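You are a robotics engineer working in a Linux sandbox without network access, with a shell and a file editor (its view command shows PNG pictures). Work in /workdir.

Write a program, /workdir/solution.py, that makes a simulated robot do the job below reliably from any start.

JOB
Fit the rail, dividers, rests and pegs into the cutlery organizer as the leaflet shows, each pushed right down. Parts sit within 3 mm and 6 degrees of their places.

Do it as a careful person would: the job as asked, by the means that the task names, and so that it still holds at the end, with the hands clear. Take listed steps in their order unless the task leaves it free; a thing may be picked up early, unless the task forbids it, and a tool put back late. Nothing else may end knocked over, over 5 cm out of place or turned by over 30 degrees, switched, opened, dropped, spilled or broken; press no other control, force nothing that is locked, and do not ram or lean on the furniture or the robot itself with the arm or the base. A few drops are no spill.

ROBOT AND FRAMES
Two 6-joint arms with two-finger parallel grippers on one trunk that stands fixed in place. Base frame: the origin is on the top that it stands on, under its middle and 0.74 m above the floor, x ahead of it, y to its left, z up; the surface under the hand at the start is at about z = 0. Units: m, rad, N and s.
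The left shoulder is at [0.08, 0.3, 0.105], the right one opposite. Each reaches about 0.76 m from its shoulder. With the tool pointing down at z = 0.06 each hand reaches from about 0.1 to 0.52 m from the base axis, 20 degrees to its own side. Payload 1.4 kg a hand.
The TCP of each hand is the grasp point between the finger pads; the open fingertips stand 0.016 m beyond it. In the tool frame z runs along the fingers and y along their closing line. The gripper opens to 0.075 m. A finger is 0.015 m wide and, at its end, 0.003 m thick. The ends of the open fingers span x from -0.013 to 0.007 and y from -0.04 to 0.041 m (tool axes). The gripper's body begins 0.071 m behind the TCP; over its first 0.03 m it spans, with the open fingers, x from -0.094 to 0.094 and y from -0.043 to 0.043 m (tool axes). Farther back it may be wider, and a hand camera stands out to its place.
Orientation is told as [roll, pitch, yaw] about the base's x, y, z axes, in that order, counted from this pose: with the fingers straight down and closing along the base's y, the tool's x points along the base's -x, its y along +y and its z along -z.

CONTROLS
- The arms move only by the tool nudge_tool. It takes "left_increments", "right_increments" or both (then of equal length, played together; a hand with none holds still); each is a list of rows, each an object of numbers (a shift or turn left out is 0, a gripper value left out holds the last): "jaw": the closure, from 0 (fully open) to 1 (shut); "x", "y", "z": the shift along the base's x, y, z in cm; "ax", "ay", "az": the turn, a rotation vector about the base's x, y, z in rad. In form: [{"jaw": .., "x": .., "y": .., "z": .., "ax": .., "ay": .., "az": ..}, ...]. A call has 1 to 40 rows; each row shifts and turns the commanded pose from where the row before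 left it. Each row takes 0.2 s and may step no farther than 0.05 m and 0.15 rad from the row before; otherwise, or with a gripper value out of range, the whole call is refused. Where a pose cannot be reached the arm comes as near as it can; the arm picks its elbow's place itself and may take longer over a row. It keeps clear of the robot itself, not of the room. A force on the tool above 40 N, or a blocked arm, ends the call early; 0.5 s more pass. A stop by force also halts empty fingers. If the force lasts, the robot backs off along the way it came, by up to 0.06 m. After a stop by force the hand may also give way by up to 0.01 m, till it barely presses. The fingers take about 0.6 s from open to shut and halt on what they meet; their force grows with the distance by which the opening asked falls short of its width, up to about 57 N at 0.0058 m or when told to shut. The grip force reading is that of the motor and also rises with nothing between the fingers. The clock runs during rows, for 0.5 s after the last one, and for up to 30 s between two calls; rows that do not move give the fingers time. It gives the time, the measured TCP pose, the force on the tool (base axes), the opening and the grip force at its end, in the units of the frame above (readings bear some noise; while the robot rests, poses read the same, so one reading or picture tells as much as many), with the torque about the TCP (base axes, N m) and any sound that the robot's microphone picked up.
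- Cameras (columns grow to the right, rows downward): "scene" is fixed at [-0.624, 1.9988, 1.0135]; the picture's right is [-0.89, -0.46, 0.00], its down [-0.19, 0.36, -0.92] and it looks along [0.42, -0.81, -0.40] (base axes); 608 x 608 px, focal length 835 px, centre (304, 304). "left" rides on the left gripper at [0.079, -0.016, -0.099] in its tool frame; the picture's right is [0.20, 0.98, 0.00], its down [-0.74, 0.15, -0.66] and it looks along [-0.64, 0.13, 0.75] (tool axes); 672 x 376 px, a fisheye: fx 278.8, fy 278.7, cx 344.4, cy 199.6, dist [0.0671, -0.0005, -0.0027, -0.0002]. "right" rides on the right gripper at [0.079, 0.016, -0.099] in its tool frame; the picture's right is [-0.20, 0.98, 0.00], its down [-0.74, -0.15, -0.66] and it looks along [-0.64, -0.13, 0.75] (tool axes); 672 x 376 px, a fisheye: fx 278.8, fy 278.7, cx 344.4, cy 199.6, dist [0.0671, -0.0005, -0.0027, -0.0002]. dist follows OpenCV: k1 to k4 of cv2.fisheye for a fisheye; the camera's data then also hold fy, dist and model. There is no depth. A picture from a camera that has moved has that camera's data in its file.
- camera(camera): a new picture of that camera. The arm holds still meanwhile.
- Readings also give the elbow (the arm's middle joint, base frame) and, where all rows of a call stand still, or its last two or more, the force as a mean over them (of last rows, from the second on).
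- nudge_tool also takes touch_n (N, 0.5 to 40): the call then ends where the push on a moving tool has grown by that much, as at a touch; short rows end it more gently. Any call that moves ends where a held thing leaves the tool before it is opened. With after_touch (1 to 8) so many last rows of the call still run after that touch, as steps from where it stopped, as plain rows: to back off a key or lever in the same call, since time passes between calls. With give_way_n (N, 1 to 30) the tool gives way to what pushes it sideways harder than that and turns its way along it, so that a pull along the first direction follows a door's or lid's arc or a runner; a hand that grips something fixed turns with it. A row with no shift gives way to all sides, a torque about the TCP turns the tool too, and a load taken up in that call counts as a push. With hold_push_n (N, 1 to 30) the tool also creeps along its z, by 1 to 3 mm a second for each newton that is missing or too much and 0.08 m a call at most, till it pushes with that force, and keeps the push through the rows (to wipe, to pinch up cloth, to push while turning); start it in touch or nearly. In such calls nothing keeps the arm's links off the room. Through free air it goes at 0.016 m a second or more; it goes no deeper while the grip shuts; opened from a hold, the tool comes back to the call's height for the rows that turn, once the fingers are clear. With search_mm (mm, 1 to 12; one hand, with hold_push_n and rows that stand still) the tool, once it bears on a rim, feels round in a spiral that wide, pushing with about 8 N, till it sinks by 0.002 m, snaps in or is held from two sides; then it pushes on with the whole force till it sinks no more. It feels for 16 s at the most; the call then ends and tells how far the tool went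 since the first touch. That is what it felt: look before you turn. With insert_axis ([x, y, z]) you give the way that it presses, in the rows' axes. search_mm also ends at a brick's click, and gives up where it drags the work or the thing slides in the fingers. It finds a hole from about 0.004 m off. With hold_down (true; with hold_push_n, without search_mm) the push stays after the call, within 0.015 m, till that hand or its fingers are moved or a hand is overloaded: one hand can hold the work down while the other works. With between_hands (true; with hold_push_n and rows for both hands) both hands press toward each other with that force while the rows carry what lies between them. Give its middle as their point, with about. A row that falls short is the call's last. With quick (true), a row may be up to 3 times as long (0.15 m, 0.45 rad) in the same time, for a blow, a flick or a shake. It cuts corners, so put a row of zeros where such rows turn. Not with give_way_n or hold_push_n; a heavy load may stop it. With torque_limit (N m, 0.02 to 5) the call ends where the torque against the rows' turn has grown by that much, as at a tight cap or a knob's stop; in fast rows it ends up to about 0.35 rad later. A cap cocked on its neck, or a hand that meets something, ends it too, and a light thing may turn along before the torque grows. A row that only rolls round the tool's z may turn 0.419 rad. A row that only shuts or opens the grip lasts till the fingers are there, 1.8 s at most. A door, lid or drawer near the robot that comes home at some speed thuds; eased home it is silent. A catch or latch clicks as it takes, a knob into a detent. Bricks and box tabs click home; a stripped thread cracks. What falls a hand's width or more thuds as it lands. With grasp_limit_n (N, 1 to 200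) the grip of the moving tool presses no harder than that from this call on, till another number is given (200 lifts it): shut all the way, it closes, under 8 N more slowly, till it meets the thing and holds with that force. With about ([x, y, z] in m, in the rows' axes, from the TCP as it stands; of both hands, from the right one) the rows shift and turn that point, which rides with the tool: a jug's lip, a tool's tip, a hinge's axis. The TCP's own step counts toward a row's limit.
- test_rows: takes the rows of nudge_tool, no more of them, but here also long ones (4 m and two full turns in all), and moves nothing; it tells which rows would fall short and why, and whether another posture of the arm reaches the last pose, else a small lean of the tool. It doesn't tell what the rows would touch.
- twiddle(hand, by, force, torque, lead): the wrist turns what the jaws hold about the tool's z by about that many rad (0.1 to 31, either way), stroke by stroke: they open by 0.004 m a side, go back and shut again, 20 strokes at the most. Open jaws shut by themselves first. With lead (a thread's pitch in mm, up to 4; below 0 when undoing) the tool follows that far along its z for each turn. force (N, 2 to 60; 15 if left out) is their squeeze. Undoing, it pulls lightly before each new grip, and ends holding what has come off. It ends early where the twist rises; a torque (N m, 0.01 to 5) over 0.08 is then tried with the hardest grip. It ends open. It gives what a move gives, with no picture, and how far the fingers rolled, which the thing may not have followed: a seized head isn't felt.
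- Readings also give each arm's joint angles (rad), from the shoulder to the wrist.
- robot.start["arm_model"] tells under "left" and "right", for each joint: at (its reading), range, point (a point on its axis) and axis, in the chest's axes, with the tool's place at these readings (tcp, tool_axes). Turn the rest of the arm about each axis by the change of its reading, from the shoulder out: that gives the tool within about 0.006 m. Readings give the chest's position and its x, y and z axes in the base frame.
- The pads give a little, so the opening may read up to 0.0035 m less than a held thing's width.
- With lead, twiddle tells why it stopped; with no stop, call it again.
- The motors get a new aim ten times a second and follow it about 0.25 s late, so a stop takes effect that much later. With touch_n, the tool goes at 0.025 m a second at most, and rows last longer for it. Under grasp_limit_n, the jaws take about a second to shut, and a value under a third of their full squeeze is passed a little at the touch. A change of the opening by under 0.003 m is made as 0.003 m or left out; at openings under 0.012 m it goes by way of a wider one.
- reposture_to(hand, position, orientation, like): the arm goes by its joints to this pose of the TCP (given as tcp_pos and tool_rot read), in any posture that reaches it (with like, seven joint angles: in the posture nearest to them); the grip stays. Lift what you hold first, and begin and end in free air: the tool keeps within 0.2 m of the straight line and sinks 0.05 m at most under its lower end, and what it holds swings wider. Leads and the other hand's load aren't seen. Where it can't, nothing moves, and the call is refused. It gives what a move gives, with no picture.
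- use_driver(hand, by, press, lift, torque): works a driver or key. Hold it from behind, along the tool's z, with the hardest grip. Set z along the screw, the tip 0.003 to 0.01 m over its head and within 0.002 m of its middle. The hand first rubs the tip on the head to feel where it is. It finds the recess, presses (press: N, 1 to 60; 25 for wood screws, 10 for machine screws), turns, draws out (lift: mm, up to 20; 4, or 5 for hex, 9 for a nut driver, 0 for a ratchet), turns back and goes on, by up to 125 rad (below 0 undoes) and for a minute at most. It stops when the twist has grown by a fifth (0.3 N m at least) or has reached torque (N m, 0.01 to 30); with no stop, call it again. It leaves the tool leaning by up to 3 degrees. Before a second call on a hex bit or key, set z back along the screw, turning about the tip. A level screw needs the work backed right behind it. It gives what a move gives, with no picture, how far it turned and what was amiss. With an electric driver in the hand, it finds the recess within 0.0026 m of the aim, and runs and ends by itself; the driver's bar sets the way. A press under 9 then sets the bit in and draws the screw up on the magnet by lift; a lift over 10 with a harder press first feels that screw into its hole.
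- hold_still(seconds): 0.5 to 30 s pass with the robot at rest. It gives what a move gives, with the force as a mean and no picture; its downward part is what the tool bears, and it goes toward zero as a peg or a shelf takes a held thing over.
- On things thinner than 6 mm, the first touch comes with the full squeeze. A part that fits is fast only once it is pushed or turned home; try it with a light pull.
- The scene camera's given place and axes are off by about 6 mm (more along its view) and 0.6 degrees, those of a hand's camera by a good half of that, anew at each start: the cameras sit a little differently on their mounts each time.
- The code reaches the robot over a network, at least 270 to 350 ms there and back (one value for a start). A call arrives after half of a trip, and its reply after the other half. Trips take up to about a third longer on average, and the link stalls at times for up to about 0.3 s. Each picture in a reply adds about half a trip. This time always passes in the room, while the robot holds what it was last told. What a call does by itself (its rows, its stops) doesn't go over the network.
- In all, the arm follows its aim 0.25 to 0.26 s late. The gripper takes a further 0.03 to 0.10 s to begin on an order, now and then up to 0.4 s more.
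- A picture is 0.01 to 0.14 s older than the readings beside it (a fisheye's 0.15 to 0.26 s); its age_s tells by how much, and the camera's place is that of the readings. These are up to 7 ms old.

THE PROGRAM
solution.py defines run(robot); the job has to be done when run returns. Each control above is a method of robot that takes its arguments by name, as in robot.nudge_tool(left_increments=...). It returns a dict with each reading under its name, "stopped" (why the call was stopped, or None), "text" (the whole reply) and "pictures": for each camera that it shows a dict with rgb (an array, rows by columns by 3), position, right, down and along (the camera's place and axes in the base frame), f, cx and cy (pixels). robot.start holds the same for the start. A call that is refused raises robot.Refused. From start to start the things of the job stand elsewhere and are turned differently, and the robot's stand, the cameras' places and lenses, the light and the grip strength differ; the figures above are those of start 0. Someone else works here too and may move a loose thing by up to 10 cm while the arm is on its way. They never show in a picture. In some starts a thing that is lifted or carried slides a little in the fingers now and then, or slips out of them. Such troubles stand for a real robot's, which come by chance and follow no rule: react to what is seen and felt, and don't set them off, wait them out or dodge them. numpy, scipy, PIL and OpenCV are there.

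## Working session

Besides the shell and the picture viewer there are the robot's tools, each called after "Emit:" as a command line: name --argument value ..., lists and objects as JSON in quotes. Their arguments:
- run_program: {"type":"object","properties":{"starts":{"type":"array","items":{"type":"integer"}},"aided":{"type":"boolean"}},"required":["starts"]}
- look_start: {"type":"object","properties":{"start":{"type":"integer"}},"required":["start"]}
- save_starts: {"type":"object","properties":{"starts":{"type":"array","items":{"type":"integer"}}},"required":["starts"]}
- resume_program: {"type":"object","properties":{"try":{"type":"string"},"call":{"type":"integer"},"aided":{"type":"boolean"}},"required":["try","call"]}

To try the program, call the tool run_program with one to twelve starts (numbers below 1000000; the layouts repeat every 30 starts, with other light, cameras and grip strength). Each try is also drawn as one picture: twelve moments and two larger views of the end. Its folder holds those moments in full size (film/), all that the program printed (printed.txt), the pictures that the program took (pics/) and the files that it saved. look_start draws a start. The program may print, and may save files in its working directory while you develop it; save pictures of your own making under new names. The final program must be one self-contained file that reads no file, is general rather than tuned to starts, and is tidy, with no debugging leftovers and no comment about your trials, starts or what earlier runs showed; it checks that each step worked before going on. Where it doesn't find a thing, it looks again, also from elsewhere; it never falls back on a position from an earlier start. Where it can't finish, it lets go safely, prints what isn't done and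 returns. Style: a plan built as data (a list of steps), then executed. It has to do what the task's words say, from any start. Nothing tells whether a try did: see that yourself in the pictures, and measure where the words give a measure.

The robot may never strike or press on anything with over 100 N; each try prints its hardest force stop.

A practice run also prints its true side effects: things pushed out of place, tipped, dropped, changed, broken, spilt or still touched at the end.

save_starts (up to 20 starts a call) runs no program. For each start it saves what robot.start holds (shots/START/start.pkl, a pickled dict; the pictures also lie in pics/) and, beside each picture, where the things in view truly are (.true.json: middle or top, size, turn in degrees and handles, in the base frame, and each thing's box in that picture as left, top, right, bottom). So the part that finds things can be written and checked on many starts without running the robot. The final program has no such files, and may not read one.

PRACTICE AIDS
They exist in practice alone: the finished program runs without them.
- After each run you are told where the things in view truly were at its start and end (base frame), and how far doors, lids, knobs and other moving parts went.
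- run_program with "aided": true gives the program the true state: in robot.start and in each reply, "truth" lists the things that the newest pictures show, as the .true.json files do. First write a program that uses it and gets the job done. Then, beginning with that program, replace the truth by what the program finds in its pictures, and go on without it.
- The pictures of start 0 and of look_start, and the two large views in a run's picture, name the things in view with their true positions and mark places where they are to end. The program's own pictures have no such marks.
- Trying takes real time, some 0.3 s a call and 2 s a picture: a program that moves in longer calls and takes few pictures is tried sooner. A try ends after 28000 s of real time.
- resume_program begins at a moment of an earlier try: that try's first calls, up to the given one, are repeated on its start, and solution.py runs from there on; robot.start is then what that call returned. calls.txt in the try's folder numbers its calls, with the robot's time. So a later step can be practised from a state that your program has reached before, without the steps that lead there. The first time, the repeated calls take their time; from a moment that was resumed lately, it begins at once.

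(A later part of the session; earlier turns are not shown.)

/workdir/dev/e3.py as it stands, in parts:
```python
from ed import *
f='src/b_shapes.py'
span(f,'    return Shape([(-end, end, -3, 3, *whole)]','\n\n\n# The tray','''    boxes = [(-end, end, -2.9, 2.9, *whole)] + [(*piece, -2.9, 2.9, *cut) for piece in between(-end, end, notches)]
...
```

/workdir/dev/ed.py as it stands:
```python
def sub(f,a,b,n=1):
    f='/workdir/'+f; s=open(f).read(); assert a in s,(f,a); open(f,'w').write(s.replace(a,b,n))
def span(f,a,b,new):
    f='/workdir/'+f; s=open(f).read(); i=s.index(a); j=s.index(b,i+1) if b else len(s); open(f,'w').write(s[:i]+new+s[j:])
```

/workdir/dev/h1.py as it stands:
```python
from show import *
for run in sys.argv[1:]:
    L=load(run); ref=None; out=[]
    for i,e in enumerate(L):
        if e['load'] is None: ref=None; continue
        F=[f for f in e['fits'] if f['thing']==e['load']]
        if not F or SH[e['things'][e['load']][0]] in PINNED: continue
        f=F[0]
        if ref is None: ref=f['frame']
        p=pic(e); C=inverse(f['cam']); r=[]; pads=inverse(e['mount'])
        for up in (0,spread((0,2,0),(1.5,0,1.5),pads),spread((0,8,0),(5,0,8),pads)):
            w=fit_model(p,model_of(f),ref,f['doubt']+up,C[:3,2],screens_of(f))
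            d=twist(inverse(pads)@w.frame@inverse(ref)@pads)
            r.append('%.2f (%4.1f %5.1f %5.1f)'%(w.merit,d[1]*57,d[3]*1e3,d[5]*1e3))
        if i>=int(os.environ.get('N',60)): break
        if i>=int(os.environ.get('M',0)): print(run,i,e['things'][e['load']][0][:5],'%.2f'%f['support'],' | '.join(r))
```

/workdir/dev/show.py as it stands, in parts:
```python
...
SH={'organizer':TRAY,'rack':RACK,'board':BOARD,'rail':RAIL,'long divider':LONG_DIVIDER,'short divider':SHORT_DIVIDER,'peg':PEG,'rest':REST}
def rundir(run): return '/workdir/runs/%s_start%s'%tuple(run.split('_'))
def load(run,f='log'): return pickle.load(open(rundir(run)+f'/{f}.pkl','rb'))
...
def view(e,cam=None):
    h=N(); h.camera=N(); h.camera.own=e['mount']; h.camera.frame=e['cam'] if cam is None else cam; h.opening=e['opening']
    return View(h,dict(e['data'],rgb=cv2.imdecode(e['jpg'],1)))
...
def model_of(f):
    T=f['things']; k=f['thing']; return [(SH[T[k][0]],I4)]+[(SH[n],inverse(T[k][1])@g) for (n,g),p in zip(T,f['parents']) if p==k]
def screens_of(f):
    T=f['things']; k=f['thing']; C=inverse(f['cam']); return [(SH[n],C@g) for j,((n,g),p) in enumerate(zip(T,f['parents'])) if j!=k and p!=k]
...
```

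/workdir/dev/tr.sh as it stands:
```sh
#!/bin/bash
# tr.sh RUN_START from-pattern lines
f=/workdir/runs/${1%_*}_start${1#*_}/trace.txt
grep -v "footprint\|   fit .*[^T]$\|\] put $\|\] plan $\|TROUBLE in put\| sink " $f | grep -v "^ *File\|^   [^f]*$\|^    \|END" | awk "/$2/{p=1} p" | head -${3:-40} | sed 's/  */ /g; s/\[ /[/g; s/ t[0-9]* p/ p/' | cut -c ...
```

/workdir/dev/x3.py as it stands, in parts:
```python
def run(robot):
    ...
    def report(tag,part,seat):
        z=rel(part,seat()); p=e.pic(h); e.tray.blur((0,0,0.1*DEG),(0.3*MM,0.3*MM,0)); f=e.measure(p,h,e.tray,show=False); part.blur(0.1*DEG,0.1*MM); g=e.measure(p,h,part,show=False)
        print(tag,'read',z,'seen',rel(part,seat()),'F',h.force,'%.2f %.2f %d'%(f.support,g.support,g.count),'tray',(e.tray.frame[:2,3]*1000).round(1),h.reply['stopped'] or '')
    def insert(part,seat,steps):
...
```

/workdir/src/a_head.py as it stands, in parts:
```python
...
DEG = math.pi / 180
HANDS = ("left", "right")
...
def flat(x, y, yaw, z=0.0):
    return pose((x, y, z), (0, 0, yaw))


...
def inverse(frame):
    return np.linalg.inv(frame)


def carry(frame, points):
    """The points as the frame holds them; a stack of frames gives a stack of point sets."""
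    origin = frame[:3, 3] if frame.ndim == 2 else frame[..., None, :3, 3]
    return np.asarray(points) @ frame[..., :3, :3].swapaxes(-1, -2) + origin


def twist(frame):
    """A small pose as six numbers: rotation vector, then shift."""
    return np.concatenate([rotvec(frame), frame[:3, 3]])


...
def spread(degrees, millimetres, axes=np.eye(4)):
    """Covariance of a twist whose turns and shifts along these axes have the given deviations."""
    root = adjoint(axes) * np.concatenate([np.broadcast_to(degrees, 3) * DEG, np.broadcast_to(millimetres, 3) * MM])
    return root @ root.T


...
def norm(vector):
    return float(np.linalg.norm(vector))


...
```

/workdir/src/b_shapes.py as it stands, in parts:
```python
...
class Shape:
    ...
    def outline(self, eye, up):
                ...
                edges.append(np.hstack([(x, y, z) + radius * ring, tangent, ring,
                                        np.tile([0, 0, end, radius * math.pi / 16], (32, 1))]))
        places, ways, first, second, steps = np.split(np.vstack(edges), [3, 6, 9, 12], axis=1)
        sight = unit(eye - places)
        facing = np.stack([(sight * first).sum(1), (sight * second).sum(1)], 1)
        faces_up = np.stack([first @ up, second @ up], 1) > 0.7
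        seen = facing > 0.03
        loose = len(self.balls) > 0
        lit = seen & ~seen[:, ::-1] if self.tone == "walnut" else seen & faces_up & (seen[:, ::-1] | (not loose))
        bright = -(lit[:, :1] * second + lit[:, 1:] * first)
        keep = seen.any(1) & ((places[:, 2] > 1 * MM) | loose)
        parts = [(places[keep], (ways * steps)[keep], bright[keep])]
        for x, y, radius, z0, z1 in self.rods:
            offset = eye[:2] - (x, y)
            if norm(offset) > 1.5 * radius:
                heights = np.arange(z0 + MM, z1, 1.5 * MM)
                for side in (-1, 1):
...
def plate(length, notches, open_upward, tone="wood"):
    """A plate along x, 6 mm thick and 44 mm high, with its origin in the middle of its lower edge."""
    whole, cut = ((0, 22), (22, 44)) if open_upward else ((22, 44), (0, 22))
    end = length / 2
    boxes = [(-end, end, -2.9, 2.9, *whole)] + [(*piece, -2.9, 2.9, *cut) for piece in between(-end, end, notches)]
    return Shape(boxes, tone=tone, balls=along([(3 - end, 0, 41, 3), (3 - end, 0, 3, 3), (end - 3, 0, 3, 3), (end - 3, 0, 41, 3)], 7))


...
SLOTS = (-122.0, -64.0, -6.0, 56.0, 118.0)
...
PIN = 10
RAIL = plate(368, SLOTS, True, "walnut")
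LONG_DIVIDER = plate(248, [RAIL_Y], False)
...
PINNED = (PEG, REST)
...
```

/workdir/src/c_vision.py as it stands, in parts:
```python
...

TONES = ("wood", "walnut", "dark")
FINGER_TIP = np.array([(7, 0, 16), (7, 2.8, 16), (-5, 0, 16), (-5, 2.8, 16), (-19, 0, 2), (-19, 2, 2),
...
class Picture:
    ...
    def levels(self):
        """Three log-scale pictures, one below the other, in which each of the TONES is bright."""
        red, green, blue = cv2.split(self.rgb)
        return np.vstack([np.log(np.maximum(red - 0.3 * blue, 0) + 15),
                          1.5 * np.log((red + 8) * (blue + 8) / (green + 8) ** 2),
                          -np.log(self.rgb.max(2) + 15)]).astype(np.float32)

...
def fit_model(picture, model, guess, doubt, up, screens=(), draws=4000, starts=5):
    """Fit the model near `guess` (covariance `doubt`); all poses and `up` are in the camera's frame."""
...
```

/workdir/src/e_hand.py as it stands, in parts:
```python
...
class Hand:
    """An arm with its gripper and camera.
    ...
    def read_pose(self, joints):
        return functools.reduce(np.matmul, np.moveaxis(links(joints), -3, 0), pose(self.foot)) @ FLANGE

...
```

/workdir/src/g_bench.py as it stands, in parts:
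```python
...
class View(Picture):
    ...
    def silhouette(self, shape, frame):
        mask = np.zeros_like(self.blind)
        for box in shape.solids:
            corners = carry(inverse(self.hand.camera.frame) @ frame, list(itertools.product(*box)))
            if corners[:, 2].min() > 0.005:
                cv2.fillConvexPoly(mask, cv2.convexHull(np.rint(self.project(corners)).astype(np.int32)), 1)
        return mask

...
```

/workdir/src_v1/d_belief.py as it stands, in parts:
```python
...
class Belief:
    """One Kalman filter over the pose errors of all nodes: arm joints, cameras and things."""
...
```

```bash
cd /workdir; dev/tr.sh 018_2 "= long divider 3" 400 | grep "thread\|pick\|TROUBLE\|destin" | head -24; dev/tr.sh 018_2 "= rest 1" 30;  dev/tr.sh 018_6 "= peg 4" 400 | grep "thread\|pick\|TROUBLE\|destin" | head -9
```

```text
[177 p54] pick long divider left cost 18.6 at [306.5 204.5 6. ] tool [-58.3 0. 35. ] tilt 0.10
[186 p57] pick done, slid [0.3 0.4 -0. -0.2 0.2 -0.4] w5.3
[186 p57] destination 7 None [110. 464.3 0. ]
[199 p60] pick long divider left cost 9.4 at [111.8 463.2 0. ] tool [102. 0. 35.] tilt 0.20
[208 p63] pick done, slid [0.4 0.3 1. -2.2 -0.1 -0.7] w5.3
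[208 p63] destination 0 organizer [277.9 -45.3 15.2]
[219 p66] thread gate 44 jams 0 read [-6. 0.2 41.6 -6. -0.8 35.4] F[0.4 -0.8 0.5] JAM
[226 p68] thread gate 44 jams 1 read [-5. 1.3 41.5 -5.1 -0.6 35.9] F[1.5 -2.7 1.1] JAM
[234 p70] thread gate 44 jams 2 read [-1.3 -0.5 47.5 -1.8 -0.7 32. ] F[-2. 1.8 -1.7] JAM
[243 p73] thread gate 44 jams 3 read [-6.4 0.9 43.2 -6.5 0.1 35.6] F[-2.2 2.1 0.3] JAM
[250 p75] thread gate 44 jams 4 read [-5.5 0.7 41.8 -5.6 0.4 36. ] F[-2.2 2.5 0.1] JAM
[258 p77] thread gate 44 jams 5 read [-4.5 0.5 41.5 -4.5 -0.4 35.8] F[-2.4 1.9 0.9] JAM
[265 p79] thread gate 44 jams 6 read [-4. 0.7 40.3 -4. 0.2 35.5] F[-0.2 1.2 1.5] JAM
[273 p81] thread gate 44 jams 7 read [-5.3 0.1 39.4 -5.3 -1.4 34.4] F[2.6 -1.1 2.9] ok
[286 p86] thread gate 22 jams 7 read [-3.3 0.1 23.7 -3.4 -0.6 19.9] F[1. -0.4 9.7] JAM
[296 p89] thread gate 44 jams 8 read [-1.6 0.5 38.4 -1.6 0. 34. ] F[1.4 -0.5 0. ] ok
[309 p94] thread gate 22 jams 8 read [-0.2 0.5 22.1 -0.3 -0.3 19.6] F[1. -0.8 10.2] JAM
[314 p95] thread gate 22 jams 9 read [-1.9 0.6 21.9 -1.9 0. 19.6] F[-2.5 2.2 8.5] JAM
[330 p101] thread gate 22 jams 10 read [0.9 0.1 17.3 0.9 -0.7 17.7] F[-1.4 0.5 6.9] JAM
[337 p103] thread gate 22 jams 11 read [0.7 2.1 15.8 0.7 0.1 15.8] F[-1.9 2.7 2.9] ok
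[340 p104] TROUBLE in insert the long divider won't go right down
[343 p104] destination 1 None [111.8 463.2 0. ]
[355 p107] pick long divider left cost 12.5 at [109.9 464.2 0.1] tool [0. 0. 35.] tilt 0.20
[362 p110] pick done, slid [-0.5 -0.2 0.2 0.2 -0.6 -3.8] w5.3
[463 p140] fit =========== rest 1
[463 p140] pick rest right cost 8.4 at [184.3 -587.2 10. ] tool [6. -0. 23.] tilt 0.20
[471 p143] pick done, slid [0.1 -0.3 0.1 0. -0.2 1.4] w17.1
[471 p143] destination 0 organizer [130.5 -26.1 14.9]
[473 p143] insert organizer [130.5 -26.1 14.9]
[474 p144] watch [2. 0.7 83.2 2. 0.4 83.2] F[-1.2 0.9 -0.2] w17.1
[477 p145] watch [-1. 0. 48.2 -1. 0.2 48.1] F[-0.2 -1.6 -1.2] w17.1
[481 p145] thread gate 44 jams 0 read [-0.8 0.1 37.8 -0.8 0.1 37.7] F[0.9 1.9 -0.1] ok
[482 p146] watch [-0.2 0.3 37.5 -0.2 0.3 37.5] F[0.9 1.9 -0.1] w17.1
[485 p147] fit rest 0.14 n16 c0 [0. 0. -0. -0. 0. -0.] REJECT
[485 p147] watch [3.5 0.2 10.4 3.5 0.3 11.8] F[-0.8 1.5 -0.9] w17.4
[487 p148] watch [0.1 -0.2 13.3 0.1 -0.1 13.3] F[-0.2 -0.1 -0.8] w17.4
[492 p148] thread gate 10 jams 0 read [0.1 0.2 3.2 0.1 0.2 3.3] F[0.4 -1.2 -0.3] ok
[496 p149] fit rest 0.77 n18 c0 [0.1 -0. 0.1 -0. -0. -0. ] REJECT
[496 p149] watch [-17.2 0.1 19.6 -20. 0.2 3.9] F[1. -0.5 -1.4] w17.4
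[496 p149] TROUBLE in insert the rest won't go right down
[496 p149] back_off 
[499 p149] destination 1 None [184.3 -587.2 10. ]
[501 p149] insert None [184.3 -587.2 10. ]
[502 p150] watch [18.5 2.2 42.2 15.6 2. 58.1] F[-0.7 0.2 0.4] w17.4
[505 p151] watch [7. -1.3 48.8 7. -1.1 48.3] F[-0.3 -1.5 -0.9] w17.4
[507 p152] watch [-0.5 -0.6 7.9 -0.5 -0.5 7.9] F[-1.2 2. -0.6] w17.4
[515 p153] pick rest right cost 12.7 at [183.9 -588.6 9.9] tool [0. 0. 23.] tilt 0.40
[522 p156] pick done, slid [-0. -0.5 -0.2 -1.2 -0.3 1.3] w17.4
[522 p156] destination 0 organizer [130.3 -26.2 14.9]
[524 p156] insert organizer [130.3 -26.2 14.9]
[525 p157] watch [-2.3 0.6 77. -2.7 0.4 71.5] F[-1.8 -2.4 -1.5] w17.1
[528 p158] watch [-0.4 -1. 48.2 -0.4 -0.8 48.1] F[0.2 2.3 1.5] w17.1
[532 p158] thread gate 44 jams 0 read [-0.6 0.3 37.4 -0.6 0.3 37.3] F[-0.3 0.2 0. ] ok
[533 p159] watch [-0.3 0.4 37.8 -0.3 0.5 37.7] F[-0.3 0.2 0. ] w17.1
[500 p145] pick peg left cost 6.6 at [323.9 -73.2 15.6] tool [0. 0. 52.] tilt 0.30
[509 p148] pick done, slid [-0. 0.1 0. 0.1 0. -0.7] w16.6
[509 p148] destination 0 organizer [328.9 102.5 15.1]
[520 p151] thread gate 10 jams 0 read [-0. -0.5 7.2 -0. -0.5 7.2] F[0.4 0.3 8.3] JAM
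[528 p152] thread gate 10 jams 1 read [-1.1 1.1 7.5 -1.1 1.1 7.5] F[1.5 -0.2 9.6] JAM
[535 p153] thread gate 10 jams 2 read [-0.4 -1.6 7.1 -0.4 -1.6 7.1] F[1.5 -0.4 8.6] JAM
[541 p154] thread gate 10 jams 3 read [0.6 0.6 7.1 0.6 0.6 7.1] F[-0.2 0.6 9.9] JAM
[550 p156] thread gate 10 jams 4 read [-3.1 1.2 7.5 -3.1 1.2 7.5] F[1.1 -0.9 9.4] JAM
[556 p157] thread gate 10 jams 5 read [0.5 -0.5 3.2 0.5 -0.5 3.2] F[1.5 -1.1 0.9] ok
```

```bash
cd /workdir; dev/tr.sh 018_3 "= rest 1" 26; dev/tr.sh 018_4 "= rest 1" 18;  dev/tr.sh 018_5 "= rest 1" 16
```

```text
[275 p87] fit =========== rest 1
[275 p87] pick rest right cost 8.3 at [89.1 -616.4 10. ] tool [6. -0. 23.] tilt 0.20
[284 p90] pick done, slid [1.3 -0.9 0.4 -0.8 -0.2 -0. ] w17.4
[284 p90] destination 0 organizer [305. -34. 15.1]
[286 p90] insert organizer [305. -34. 15.1]
[287 p91] watch [0.3 0.5 84.1 0.3 0.3 85. ] F[-0.9 -1.7 0.2] w17.4
[289 p92] watch [1.5 -0.5 52.1 1.4 -0.5 50.3] F[0.8 0.3 -0.1] w17.4
[296 p92] thread gate 44 jams 0 read [0.4 0.1 37.9 0.4 -0. 37.9] F[1.2 1.2 0.8] ok
[297 p93] watch [0.8 -0.2 38.2 0.8 -0.4 36.9] F[1.2 1.2 0.8] w17.4
[299 p94] fit rest 0.52 n23 c0 [0.1 -0. -0. 0. 0. 0. ] REJECT
[299 p94] watch [36.5 0.3 1.7 5.4 0.8 44.9] F[0.6 1.1 1. ] w17.4
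[300 p94] STOP/SOUND stopped in row 4 (right hand): the force on the tool passed its limit at 45 N (the readings are from after the stop); the command
[300 p94] TROUBLE in insert the right arm was stopped: stopped in row 4 (right hand): the force on the tool passed its limit at 45 N (the readings are
[300 p94] back_off 
[303 p94] destination 117 None [171.8 67. 20.5]
[304 p94] insert None [171.8 67. 20.5]
[305 p95] watch [67.1 -1.6 22.8 66.1 -1.1 32.3] F[1.2 1.7 0.5] w17.4
[309 p96] watch [13.6 -0.1 -0. 11.6 0.3 13.2] F[0.8 0.6 -0.3] w17.4
[311 p97] fit rest 0.00 n0 c0 [0. 0. -0. -0. 0. -0.] REJECT
[311 p97] fit rest 0.98 n21 c2 [2.7 0.1 3.7 0.1 -8.2 0.1] REJECT
[311 p97] watch [8.1 1.5 3.1 8.1 1.2 3.2] F[-0.1 0.5 0.2] w17.4
[319 p98] pick rest left cost 18.5 at [169.8 68.2 20.4] tool [6. 0. 23.] tilt 0.30
[323 p99] fit organizer 0.58 n900 c2 [-0.5 1.1 -2.2 0.3 0.4 0.1] REJECT
[323 p99] fit rest 0.39 n139 c0 [-0.6 1.5 1.3 1.6 0. 0.6] WIDE REJECT
[323 p99] TROUBLE in pick the rest isn't where it was
[323 p99] back_off 
[379 p118] fit =========== rest 1
[379 p118] pick rest right cost 8.4 at [6.8 -562.9 10. ] tool [6. -0. 23.] tilt 0.20
[388 p121] pick done, slid [0.5 0.7 -0.1 -0.4 0.3 -0.1] w17.3
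[388 p121] destination 0 organizer [290.7 -345.9 15.5]
[389 p121] insert organizer [290.7 -345.9 15.5]
[390 p122] watch [1.7 1.8 84.7 1.7 1.5 84.9] F[1.9 0.8 0.5] w17.3
[393 p123] watch [-0.3 0.3 47.8 -0.3 0.3 47.8] F[-1.9 -0.3 -0.9] w17.3
[397 p123] thread gate 44 jams 0 read [-0.4 -0.7 38. -0.4 -0.7 38. ] F[1.2 -0.6 -0.4] ok
[398 p124] watch [-0.4 -0.8 37.9 -0.4 -0.7 37.4] F[1.2 -0.6 -0.4] w17.3
[400 p125] watch [-0.7 0.1 14. -0.7 0. 14. ] F[-1.9 -0.3 0. ] w17.3
[404 p125] thread gate 10 jams 0 read [0.5 -0.2 4. 0.5 -0.1 3.9] F[0. -0.4 -0.1] ok
[410 p126] fit rest 0.00 n0 c0 [0. 0. 0. -0. -0. -0.] REJECT
[410 p126] watch [31.8 -0.1 -16.7 10.7 0.2 21.7] F[-1.4 0.3 -0.4] w17.3
[410 p126] TROUBLE in insert the rest won't go right down
[410 p126] back_off 
[413 p126] destination 55 None [120.6 -536.2 18.3]
[414 p126] insert None [120.6 -536.2 18.3]
[415 p127] watch [62.2 0.4 33.4 61.8 0.2 39.7] F[-0.4 -0.5 0.7] w17.3
[688 p186] fit =========== rest 1
[688 p186] pick rest right cost 8.4 at [53. -541.7 10. ] tool [6. -0. 23.] tilt 0.20
[695 p189] pick done, slid [1. -0.6 0.3 0.3 -0.1 -0.2] w17.1
[695 p189] destination 0 organizer [341.5 -31.8 15.1]
[696 p189] insert organizer [341.5 -31.8 15.1]
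[697 p190] watch [2.9 1.9 83.1 2.9 1.6 82.9] F[2.9 2.6 0.6] w17.1
[699 p191] watch [-2. -0.6 49.1 -2. -0.5 48.9] F[-2.7 -1.5 -2. ] w17.1
[703 p191] thread gate 44 jams 0 read [0.4 0.1 37.9 0.4 0. 37.9] F[-1.4 -2.1 0.2] ok
[704 p192] watch [0.3 0.1 37.9 0.3 0. 37.9] F[-1.4 -2.1 0.2] w17.1
[706 p193] fit rest 0.00 n0 c0 [0. 0. 0. -0. -0. -0.] REJECT
[706 p193] watch [-0.8 1.6 48.8 -27.7 0.7 7.2] F[-0.3 0.3 -0.2] w17.1
[706 p193] TROUBLE in insert the right arm is at the end of its reach
[706 p193] back_off 
[708 p193] destination 58 None [110. -124.7 10.3]
[709 p193] insert None [110. -124.7 10.3]
[710 p194] watch [-25.6 -0.8 54. -25.7 -0.8 57.2] F[1.4 -0.8 -0.7] w17.1
```

```bash
cd /workdir/dev; cat > t1.py <<'EOF'
from show import *
np.set_printoptions(precision=1,suppress=True,linewidth=200)
N={'rail':'cross rail','long divider':'long divider','short divider':'short divider','peg':'dish peg','rest':'cutlery rest'}
L=load(sys.argv[1]); E=pickle.load(open(rundir(sys.argv[1])+'/end.pkl','rb'))
for i in range(int(sys.argv[2]),int(sys.argv[3]),int(sys.argv[4]) if len(sys.argv)>4 else 1):
    e=L[i]
    if e['load'] is None: continue
    t=[t for t in E if t['name']=='cutlery organizer'][0]; F=inverse(flat(*t['centre'][:2],t['yaw']*DEG))
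    n,f=e['things'][e['load']]; s=SH[n]; B=inverse(e['things'][0][1])@f
    c=carry(B,(s.low+s.high)/2-(0,0,0.005*(s in PINNED)))*1000
    C=[u for u in e['truth'] if u['name']==N[n]]
    if not C: continue
    u=min(C,key=lambda u:norm(carry(F,u['centre'])*1000-c))
    print(i,n,'belief',c,'tilt %.1f'%(math.acos(B[2,2])/DEG),'truth-belief',carry(F,u['centre'])*1000-c,'tilt',u['tilt'],u['foot_top_z'])
EOF
python3 t1.py 018_2 63 105 2; COLS=3 CROP="(150,0,560,376)" python3 show.py 018_2 1 61 65 104
```

```text
63 long divider belief [-206.3  495.7   61.8] tilt 0.6 truth-belief [-6.7 -0.4 -0.8] tilt 0 [0.038, 0.083]
65 long divider belief [-7.1  0.5 83.9] tilt 0.4 truth-belief [2.1 0.1 0.1] tilt 0 [0.061, 0.107]
67 long divider belief [-6.1 -1.6 85.1] tilt 0.2 truth-belief [ 2.2  0.2 -0.1] tilt 1 [0.061, 0.11]
69 long divider belief [-6.7 -1.6 85.6] tilt 0.5 truth-belief [1.8 0.2 0.4] tilt 2 [0.061, 0.111]
71 long divider belief [-5.   0.6 89.4] tilt 2.7 truth-belief [ 2.  -0.9 -2.4] tilt 3 [0.059, 0.115]
73 long divider belief [-6.5 -5.7 76.6] tilt 1.8 truth-belief [ 2.  -0.7 -0.6] tilt 3 [0.048, 0.103]
75 long divider belief [-6.5 -5.  76.1] tilt 1.4 truth-belief [ 1.9 -0.4 -0.1] tilt 3 [0.048, 0.103]
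77 long divider belief [-6.1 -4.  75.8] tilt 1.3 truth-belief [ 1.4 -0.4 -0.8] tilt 3 [0.048, 0.103]
79 long divider belief [-6.4 -3.6 75.1] tilt 1.1 truth-belief [ 1.8 -0.9 -0.1] tilt 3 [0.047, 0.103]
81 long divider belief [-5.3 -4.9 74.1] tilt 1.2 truth-belief [ 1.8 -0.5  0.9] tilt 3 [0.046, 0.104]
83 long divider belief [-5.5 -4.9 67. ] tilt 1.6 truth-belief [ 2.  -0.4  4. ] tilt 5 [0.037, 0.104]
85 long divider belief [-5.2 -3.9 65.7] tilt 1.3 truth-belief [ 1.6 -1.4  4.3] tilt 6 [0.036, 0.104]
87 long divider belief [-5.7 -2.4 91.5] tilt 4.2 truth-belief [1.9 0.  1.5] tilt 6 [0.057, 0.128]
89 long divider belief [-6.2 -1.2 73.4] tilt 1.0 truth-belief [ 2.3 -0.2  0.6] tilt 3 [0.045, 0.103]
91 long divider belief [-5.9 -3.9 66. ] tilt 1.1 truth-belief [ 2.2 -0.4  4. ] tilt 5 [0.037, 0.104]
93 long divider belief [-6.1 -3.8 65. ] tilt 1.0 truth-belief [ 1.5 -0.6  5. ] tilt 6 [0.036, 0.104]
95 long divider belief [-6.9  0.3 62.8] tilt 0.3 truth-belief [ 1.9 -0.7  7.2] tilt 7 [0.034, 0.107]
97 long divider belief [-6.3 -3.9 72.4] tilt 5.8 truth-belief [ 2.5  0.5 -1.4] tilt 5 [0.038, 0.104]
99 long divider belief [-5.9 -3.8 71.6] tilt 5.6 truth-belief [ 2.2  0.5 -0.6] tilt 5 [0.038, 0.104]
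101 long divider belief [-5.7  0.8 54.7] tilt 0.1 truth-belief [ 2.6 -0.1 12.3] tilt 7 [0.03, 0.103]
103 long divider belief [-7.3  0.7 53. ] tilt 0.4 truth-belief [ 2.2 -0.2 13. ] tilt 7 [0.028, 0.103]
199
```

View /workdir/pics/a.png

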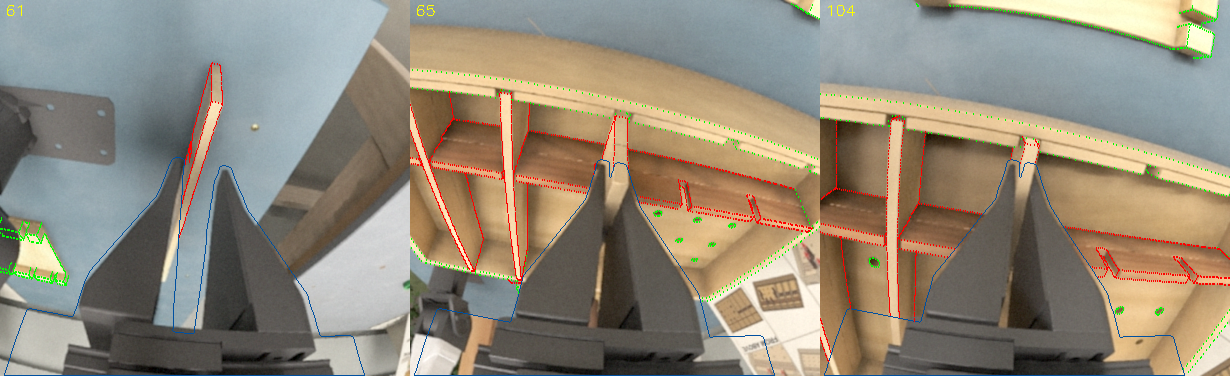

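```bash
cd /workdir/dev; cat > m3.py <<'EOF'
from show import *
class R: start=pickle.load(open('/workdir/shots/0/start.pkl','rb'))
H={n:Hand(R,Belief(),n) for n in HANDS}
for run in sys.argv[1:]:
    M={m['call']:m for m in load(run,'moves')}; out=''
    for l in open(rundir(run)+'/trace.txt'):
        if not l.startswith('[') : continue
        c=int(l[1:].split()[0])
        if '] insert ' in l and 'TROUBLE' not in l:
            if out and 'org' in out and not out.startswith(('peg','rest')): print(run,out[:260])
            out=M[c]['load'][:5]+' '+l.split()[4][:3]+' '
        if '] sink' in l and c in M:
            m=M[c]; h=H[m['hand']]; A=h.read_pose(m['aim']); J=h.read_pose(m['joints']); t=twist(inverse(A)@J)
            out+='%.0f/%.1f/F%.0f '%(t[1]*1000,(J-A)[2,3]*1000,m['force'][2])
        if 'thread gate' in l: out+=l.split()[5]+l.split()[-1][0]+', '
EOF
python3 m3.py 018_2 018_5 018_12 018_4 018_3
```

```text
018_2 rail org -0/-0.4/F0 44o, -4/4.5/F9 
018_2 long  org -5/-0.2/F0 44o, -6/0.4/F-0 22o, -20/2.9/F11 
018_2 long  org -24/0.7/F0 44J, -10/0.6/F-0 44o, -28/4.2/F14 22J, -4/0.7/F-0 22o, -6/3.4/F15 
018_2 long  org -21/0.3/F0 44J, -19/1.0/F1 44J, -10/0.4/F-2 44J, -25/0.9/F0 44J, -19/0.9/F0 44J, -20/0.7/F1 44J, -16/0.8/F2 44J, -17/0.2/F3 44o, -15/3.3/F10 22J, -16/-0.3/F0 44o, -10/2.8/F10 22J, -9/2.8/F8 22J, 3/4.7/F7 22J, -1/3.1/F3 22o, 8/6.1/F8 
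018_2 long  org 4/-0.1/F-2 44o, 3/-0.1/F1 22o, 2/2.8/F7 
018_2 short org -2/1.1/F0 44o, 0/-0.1/F-1 22o, 1/4.6/F9 
018_2 short org -0/1.8/F1 44o, 4/-1.8/F0 22o, 1/6.1/F8 
018_5 rail org -4/1.9/F-1 44o, -15/10.2/F8 
018_5 rail org -9/1.8/F1 44o, -41/12.0/F8 
018_5 rail org -16/7.3/F-1 44J, -9/7.0/F-1 44J, -12/6.5/F-2 44J, -10/7.1/F-2 44J, -7/7.5/F3 44J, -12/8.4/F-3 44J, -14/6.3/F2 44J, -11/5.0/F2 44J, -8/6.4/F1 44J, 3/7.4/F0 44J, -12/6.1/F1 44J, -8/5.9/F-0 44J, -6/7.8/F-2 44J, -8/5.8/F2 44J, 8/6.5/F3 44J, -7/8.9/F-1 44J
018_5 rail org -10/3.7/F2 44J, -10/3.7/F-1 44J, -16/5.1/F-0 44J, -28/3.3/F2 44J, 3/-2.6/F-3 44o, -9/6.8/F8 
018_5 long  org -4/0.8/F-2 44o, 0/-0.2/F-1 22o, -5/2.8/F8 
018_5 long  org -2/-1.2/F-1 44o, -2/-0.9/F-1 22o, -6/2.3/F11 
018_5 long  org 0/-0.1/F-0 44o, -0/0.1/F-1 22o, -4/2.3/F8 
018_5 short org 5/-0.1/F0 44o, 1/-0.4/F-0 22o, -0/4.3/F11 
018_5 short org -1/-0.4/F-1 44o, 1/-0.1/F-1 22o, -6/3.6/F12 
018_12 rail org -7/0.2/F1 44o, -22/11.6/F30 
018_12 rail org 1/0.2/F-0 44o, 17/4.3/F8 
018_12 long  org -2/-0.0/F-1 44o, 3/-0.0/F0 22o, -6/2.3/F8 
018_12 long  org 1/-0.5/F0 44o, -3/-0.2/F-1 22o, -5/2.7/F14 
018_12 long  org -1/0.3/F-0 44o, -2/0.3/F0 22o, -3/3.5/F12 
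018_12 short org 2/-0.7/F-0 44o, 3/0.4/F-0 22o, -2/4.5/F9 
018_12 short org -3/0.7/F-0 44o, -3/0.2/F-1 22o, -0/3.6/F8 
018_4 rail org 1/0.2/F-0 44o, 11/3.0/F9 
018_4 long  org 1/0.0/F-0 44o, 2/-0.3/F0 22o, -3/2.4/F7 
018_4 long  org 4/1.4/F1 44J, 5/1.6/F4 44J, 
018_4 long  org 1/0.6/F-0 44o, 6/1.0/F-0 22o, 11/5.1/F9 
018_4 long  org 3/-0.4/F0 44o, 0/0.5/F-2 22J, 6/-0.6/F0 22o, 4/3.5/F8 
018_4 short org -1/0.1/F-1 44o, -1/0.6/F1 22o, 3/3.3/F10 
018_4 short org 2/-0.2/F-0 44o, 1/0.5/F-1 22o, 3/3.1/F10 
018_3 rail org -13/4.2/F4 44J, -1/2.6/F-2 44o, -13/8.1/F8 
018_3 long  org -1/0.5/F-1 44o, 2/0.0/F0 22o, -2/3.9/F12 
018_3 long  org 1/-0.1/F-1 44o, -2/0.3/F-0 22o, -7/1.7/F8 
018_3 long  org -9/0.9/F1 44J, 1/-0.2/F-1 44o, 0/-0.4/F-0 22o, -6/2.4/F9 
018_3 short org 4/0.2/F0 44o, 0/0.4/F-0 22o, -2/5.8/F14 
018_3 short org 1/0.4/F-0 44o, 0/0.5/F0 22o, -1/3.8/F9 
```

```bash
cd /workdir/dev; cat > e4.py <<'EOF'
from ed import *
f='src/b_shapes.py'
sub(f,'''seen & ~seen[:, ::-1] if self.tone == "walnut" else seen & faces_up & (seen[:, ::-1] | (not loose))''',
      '''seen & faces_up & (seen[:, ::-1] | (not loose)) if self.tone == "wood" else seen & ~seen[:, ::-1]''')
sub(f,'RAIL = plate(368, SLOTS, True, "walnut")','RAIL = plate(368, SLOTS, True, "cherry")')
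f='src/c_vision.py'
sub(f,'TONES = ("wood", "walnut", "dark")','TONES = ("wood", "cherry", "walnut", "dark")')
sub(f,'''Three log-scale pictures,''','''Log-scale pictures,''')
sub(f,'''                          1.5 * np.log((red''','''                          2.5 * np.log((red + 8) / (green + 8)),
                          1.5 * np.log((red''')
EOF
python3 e4.py; python3 - <<'EOF'
from show import *
import glob
for r in sorted(glob.glob('/workdir/runs/018_start*')):
    run=r.split('/')[-1].replace('start',''); L=load(run)
    for i,e in enumerate(L[:16]):
        F=[f for j,f in enumerate(e['fits']) if f['thing']==1]
        if len(F)>=3:
            out=[]
            for f in F[:2]:
                v=view(e,f['cam'])
                m=sum(v.silhouette(s,f['cam']@f['frame']@l) for s,l in model_of(f) if s is RAIL)*(v.blind==0)>0
                g=fit_model(v,model_of(f),f['frame'],spread(0.2,0.5),inverse(f['cam'])[:3,2],screens_of(f))
                out.append('%.2f %.2f'%(g.support,v.levels[376:752][m].mean()))
            print(run,out)
EOF
N=24 python3 h1.py 017_1 018_5 018_3 018_12 | grep rail
```

```text
018_1 ['0.86 0.76', '0.68 0.26']
018_12 ['0.83 0.73', '0.76 0.37']
018_2 ['0.79 0.92', '0.64 0.23']
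018_3 ['0.87 0.89', '0.74 0.26']
018_4 ['0.77 0.49', '0.66 -0.15']
018_5 ['0.84 0.81', '0.68 0.10']
018_6 ['0.77 0.81', '0.71 0.54']
018_7 ['0.87 0.73', '0.76 0.23']
017_1 17 rail 0.85 0.82 (-0.0   0.1  -0.3) | 0.83 (-0.2   0.2  -0.7) | 0.83 (-0.2   0.2  -0.8)
017_1 18 rail 0.53 0.73 ( 0.1  -0.1  -0.1) | 0.74 ( 0.2   0.4  -0.5) | 0.75 ( 0.2   0.3  -0.5)
017_1 19 rail 0.43 0.70 ( 0.0  -0.0  -0.2) | 0.74 ( 0.8   1.1  -0.2) | 0.73 ( 0.6   1.8  -0.9)
017_1 20 rail 0.36 0.69 ( 0.1  -0.1  -0.1) | 0.74 ( 0.7   1.0  -0.4) | 0.74 ( 0.7   1.1  -0.4)
017_1 21 rail 0.58 0.70 ( 0.2   0.1  -0.2) | 0.73 ( 0.6   0.5  -0.3) | 0.73 ( 0.5   1.5  -0.8)
017_1 22 rail 0.63 0.71 ( 0.1   0.0  -0.1) | 0.74 ( 0.5   0.5  -0.1) | 0.75 ( 0.4   2.3  -1.0)
017_1 23 rail 0.12 0.30 ( 0.0   0.1   0.0) | 0.71 (-4.6   1.3   0.1) | 0.73 (-4.7   1.3   0.0)
018_5 20 rail 0.64 0.78 (-0.0  -0.1   0.0) | 0.79 ( 0.3   0.1   0.4) | 0.79 ( 0.3   0.1   0.4)
018_5 21 rail 0.83 0.68 ( 0.0   0.0  -0.1) | 0.70 ( 1.1   0.7   1.1) | 0.70 ( 1.2   0.7   1.2)
018_5 22 rail 0.77 0.59 ( 0.0   0.1  -0.1) | 0.69 ( 1.5   1.1   0.9) | 0.70 ( 1.6   1.2   1.1)
018_5 23 rail 0.88 0.60 ( 0.1   0.2   0.0) | 0.68 ( 1.6   1.2   1.1) | 0.69 ( 1.7   1.2   1.2)
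018_3 21 rail 0.67 0.79 (-0.1  -0.1  -0.2) | 0.79 (-0.1  -0.1  -0.2) | 0.79 (-0.1  -0.1  -0.2)
018_3 22 rail 0.80 0.68 ( 0.0  -0.1  -0.1) | 0.73 ( 0.2   0.8  -0.6) | 0.73 ( 0.1   0.8  -0.7)
018_3 23 rail 0.83 0.64 ( 0.0  -0.0  -0.1) | 0.69 ( 0.3   1.1  -0.5) | 0.70 ( 0.3  -4.4   3.5)
018_12 16 rail 0.69 0.83 (-0.0   0.0  -0.1) | 0.83 ( 0.2   0.2  -0.1) | 0.83 ( 0.3   0.2  -0.0)
018_12 17 rail 0.72 0.65 (-0.1   0.0  -0.1) | 0.72 ( 1.6   2.1   0.3) | 0.72 ( 1.9   2.1   0.8)
018_12 18 rail 0.78 0.66 ( 0.1  -0.0   0.6) | 0.69 ( 2.2   1.9   1.5) | 0.70 ( 2.4   1.8   1.8)
018_12 19 rail 0.81 0.64 (-0.0   0.0   0.1) | 0.68 ( 2.5   1.5   1.7) | 0.69 ( 2.7   1.4   2.1)
018_12 20 rail 0.67 0.59 ( 0.0  -0.0   0.2) | 0.69 (-1.4   2.4   0.9) | 0.70 (-1.3   2.4   0.9)
018_12 21 rail 0.80 0.58 (-0.1  -0.1   0.2) | 0.70 (-1.2   2.3   0.6) | 0.71 (-0.3   2.3   2.0)
018_12 22 rail 0.82 0.54 (-0.1  -0.0   0.0) | 0.70 (-0.5   2.1   1.9) | 0.71 (-0.3   2.0   2.2)
018_12 23 rail 0.79 0.52 ( 0.0  -0.0   0.2) | 0.69 (-1.1   2.3   0.9) | 0.71 (-1.0   2.3   1.1)
```

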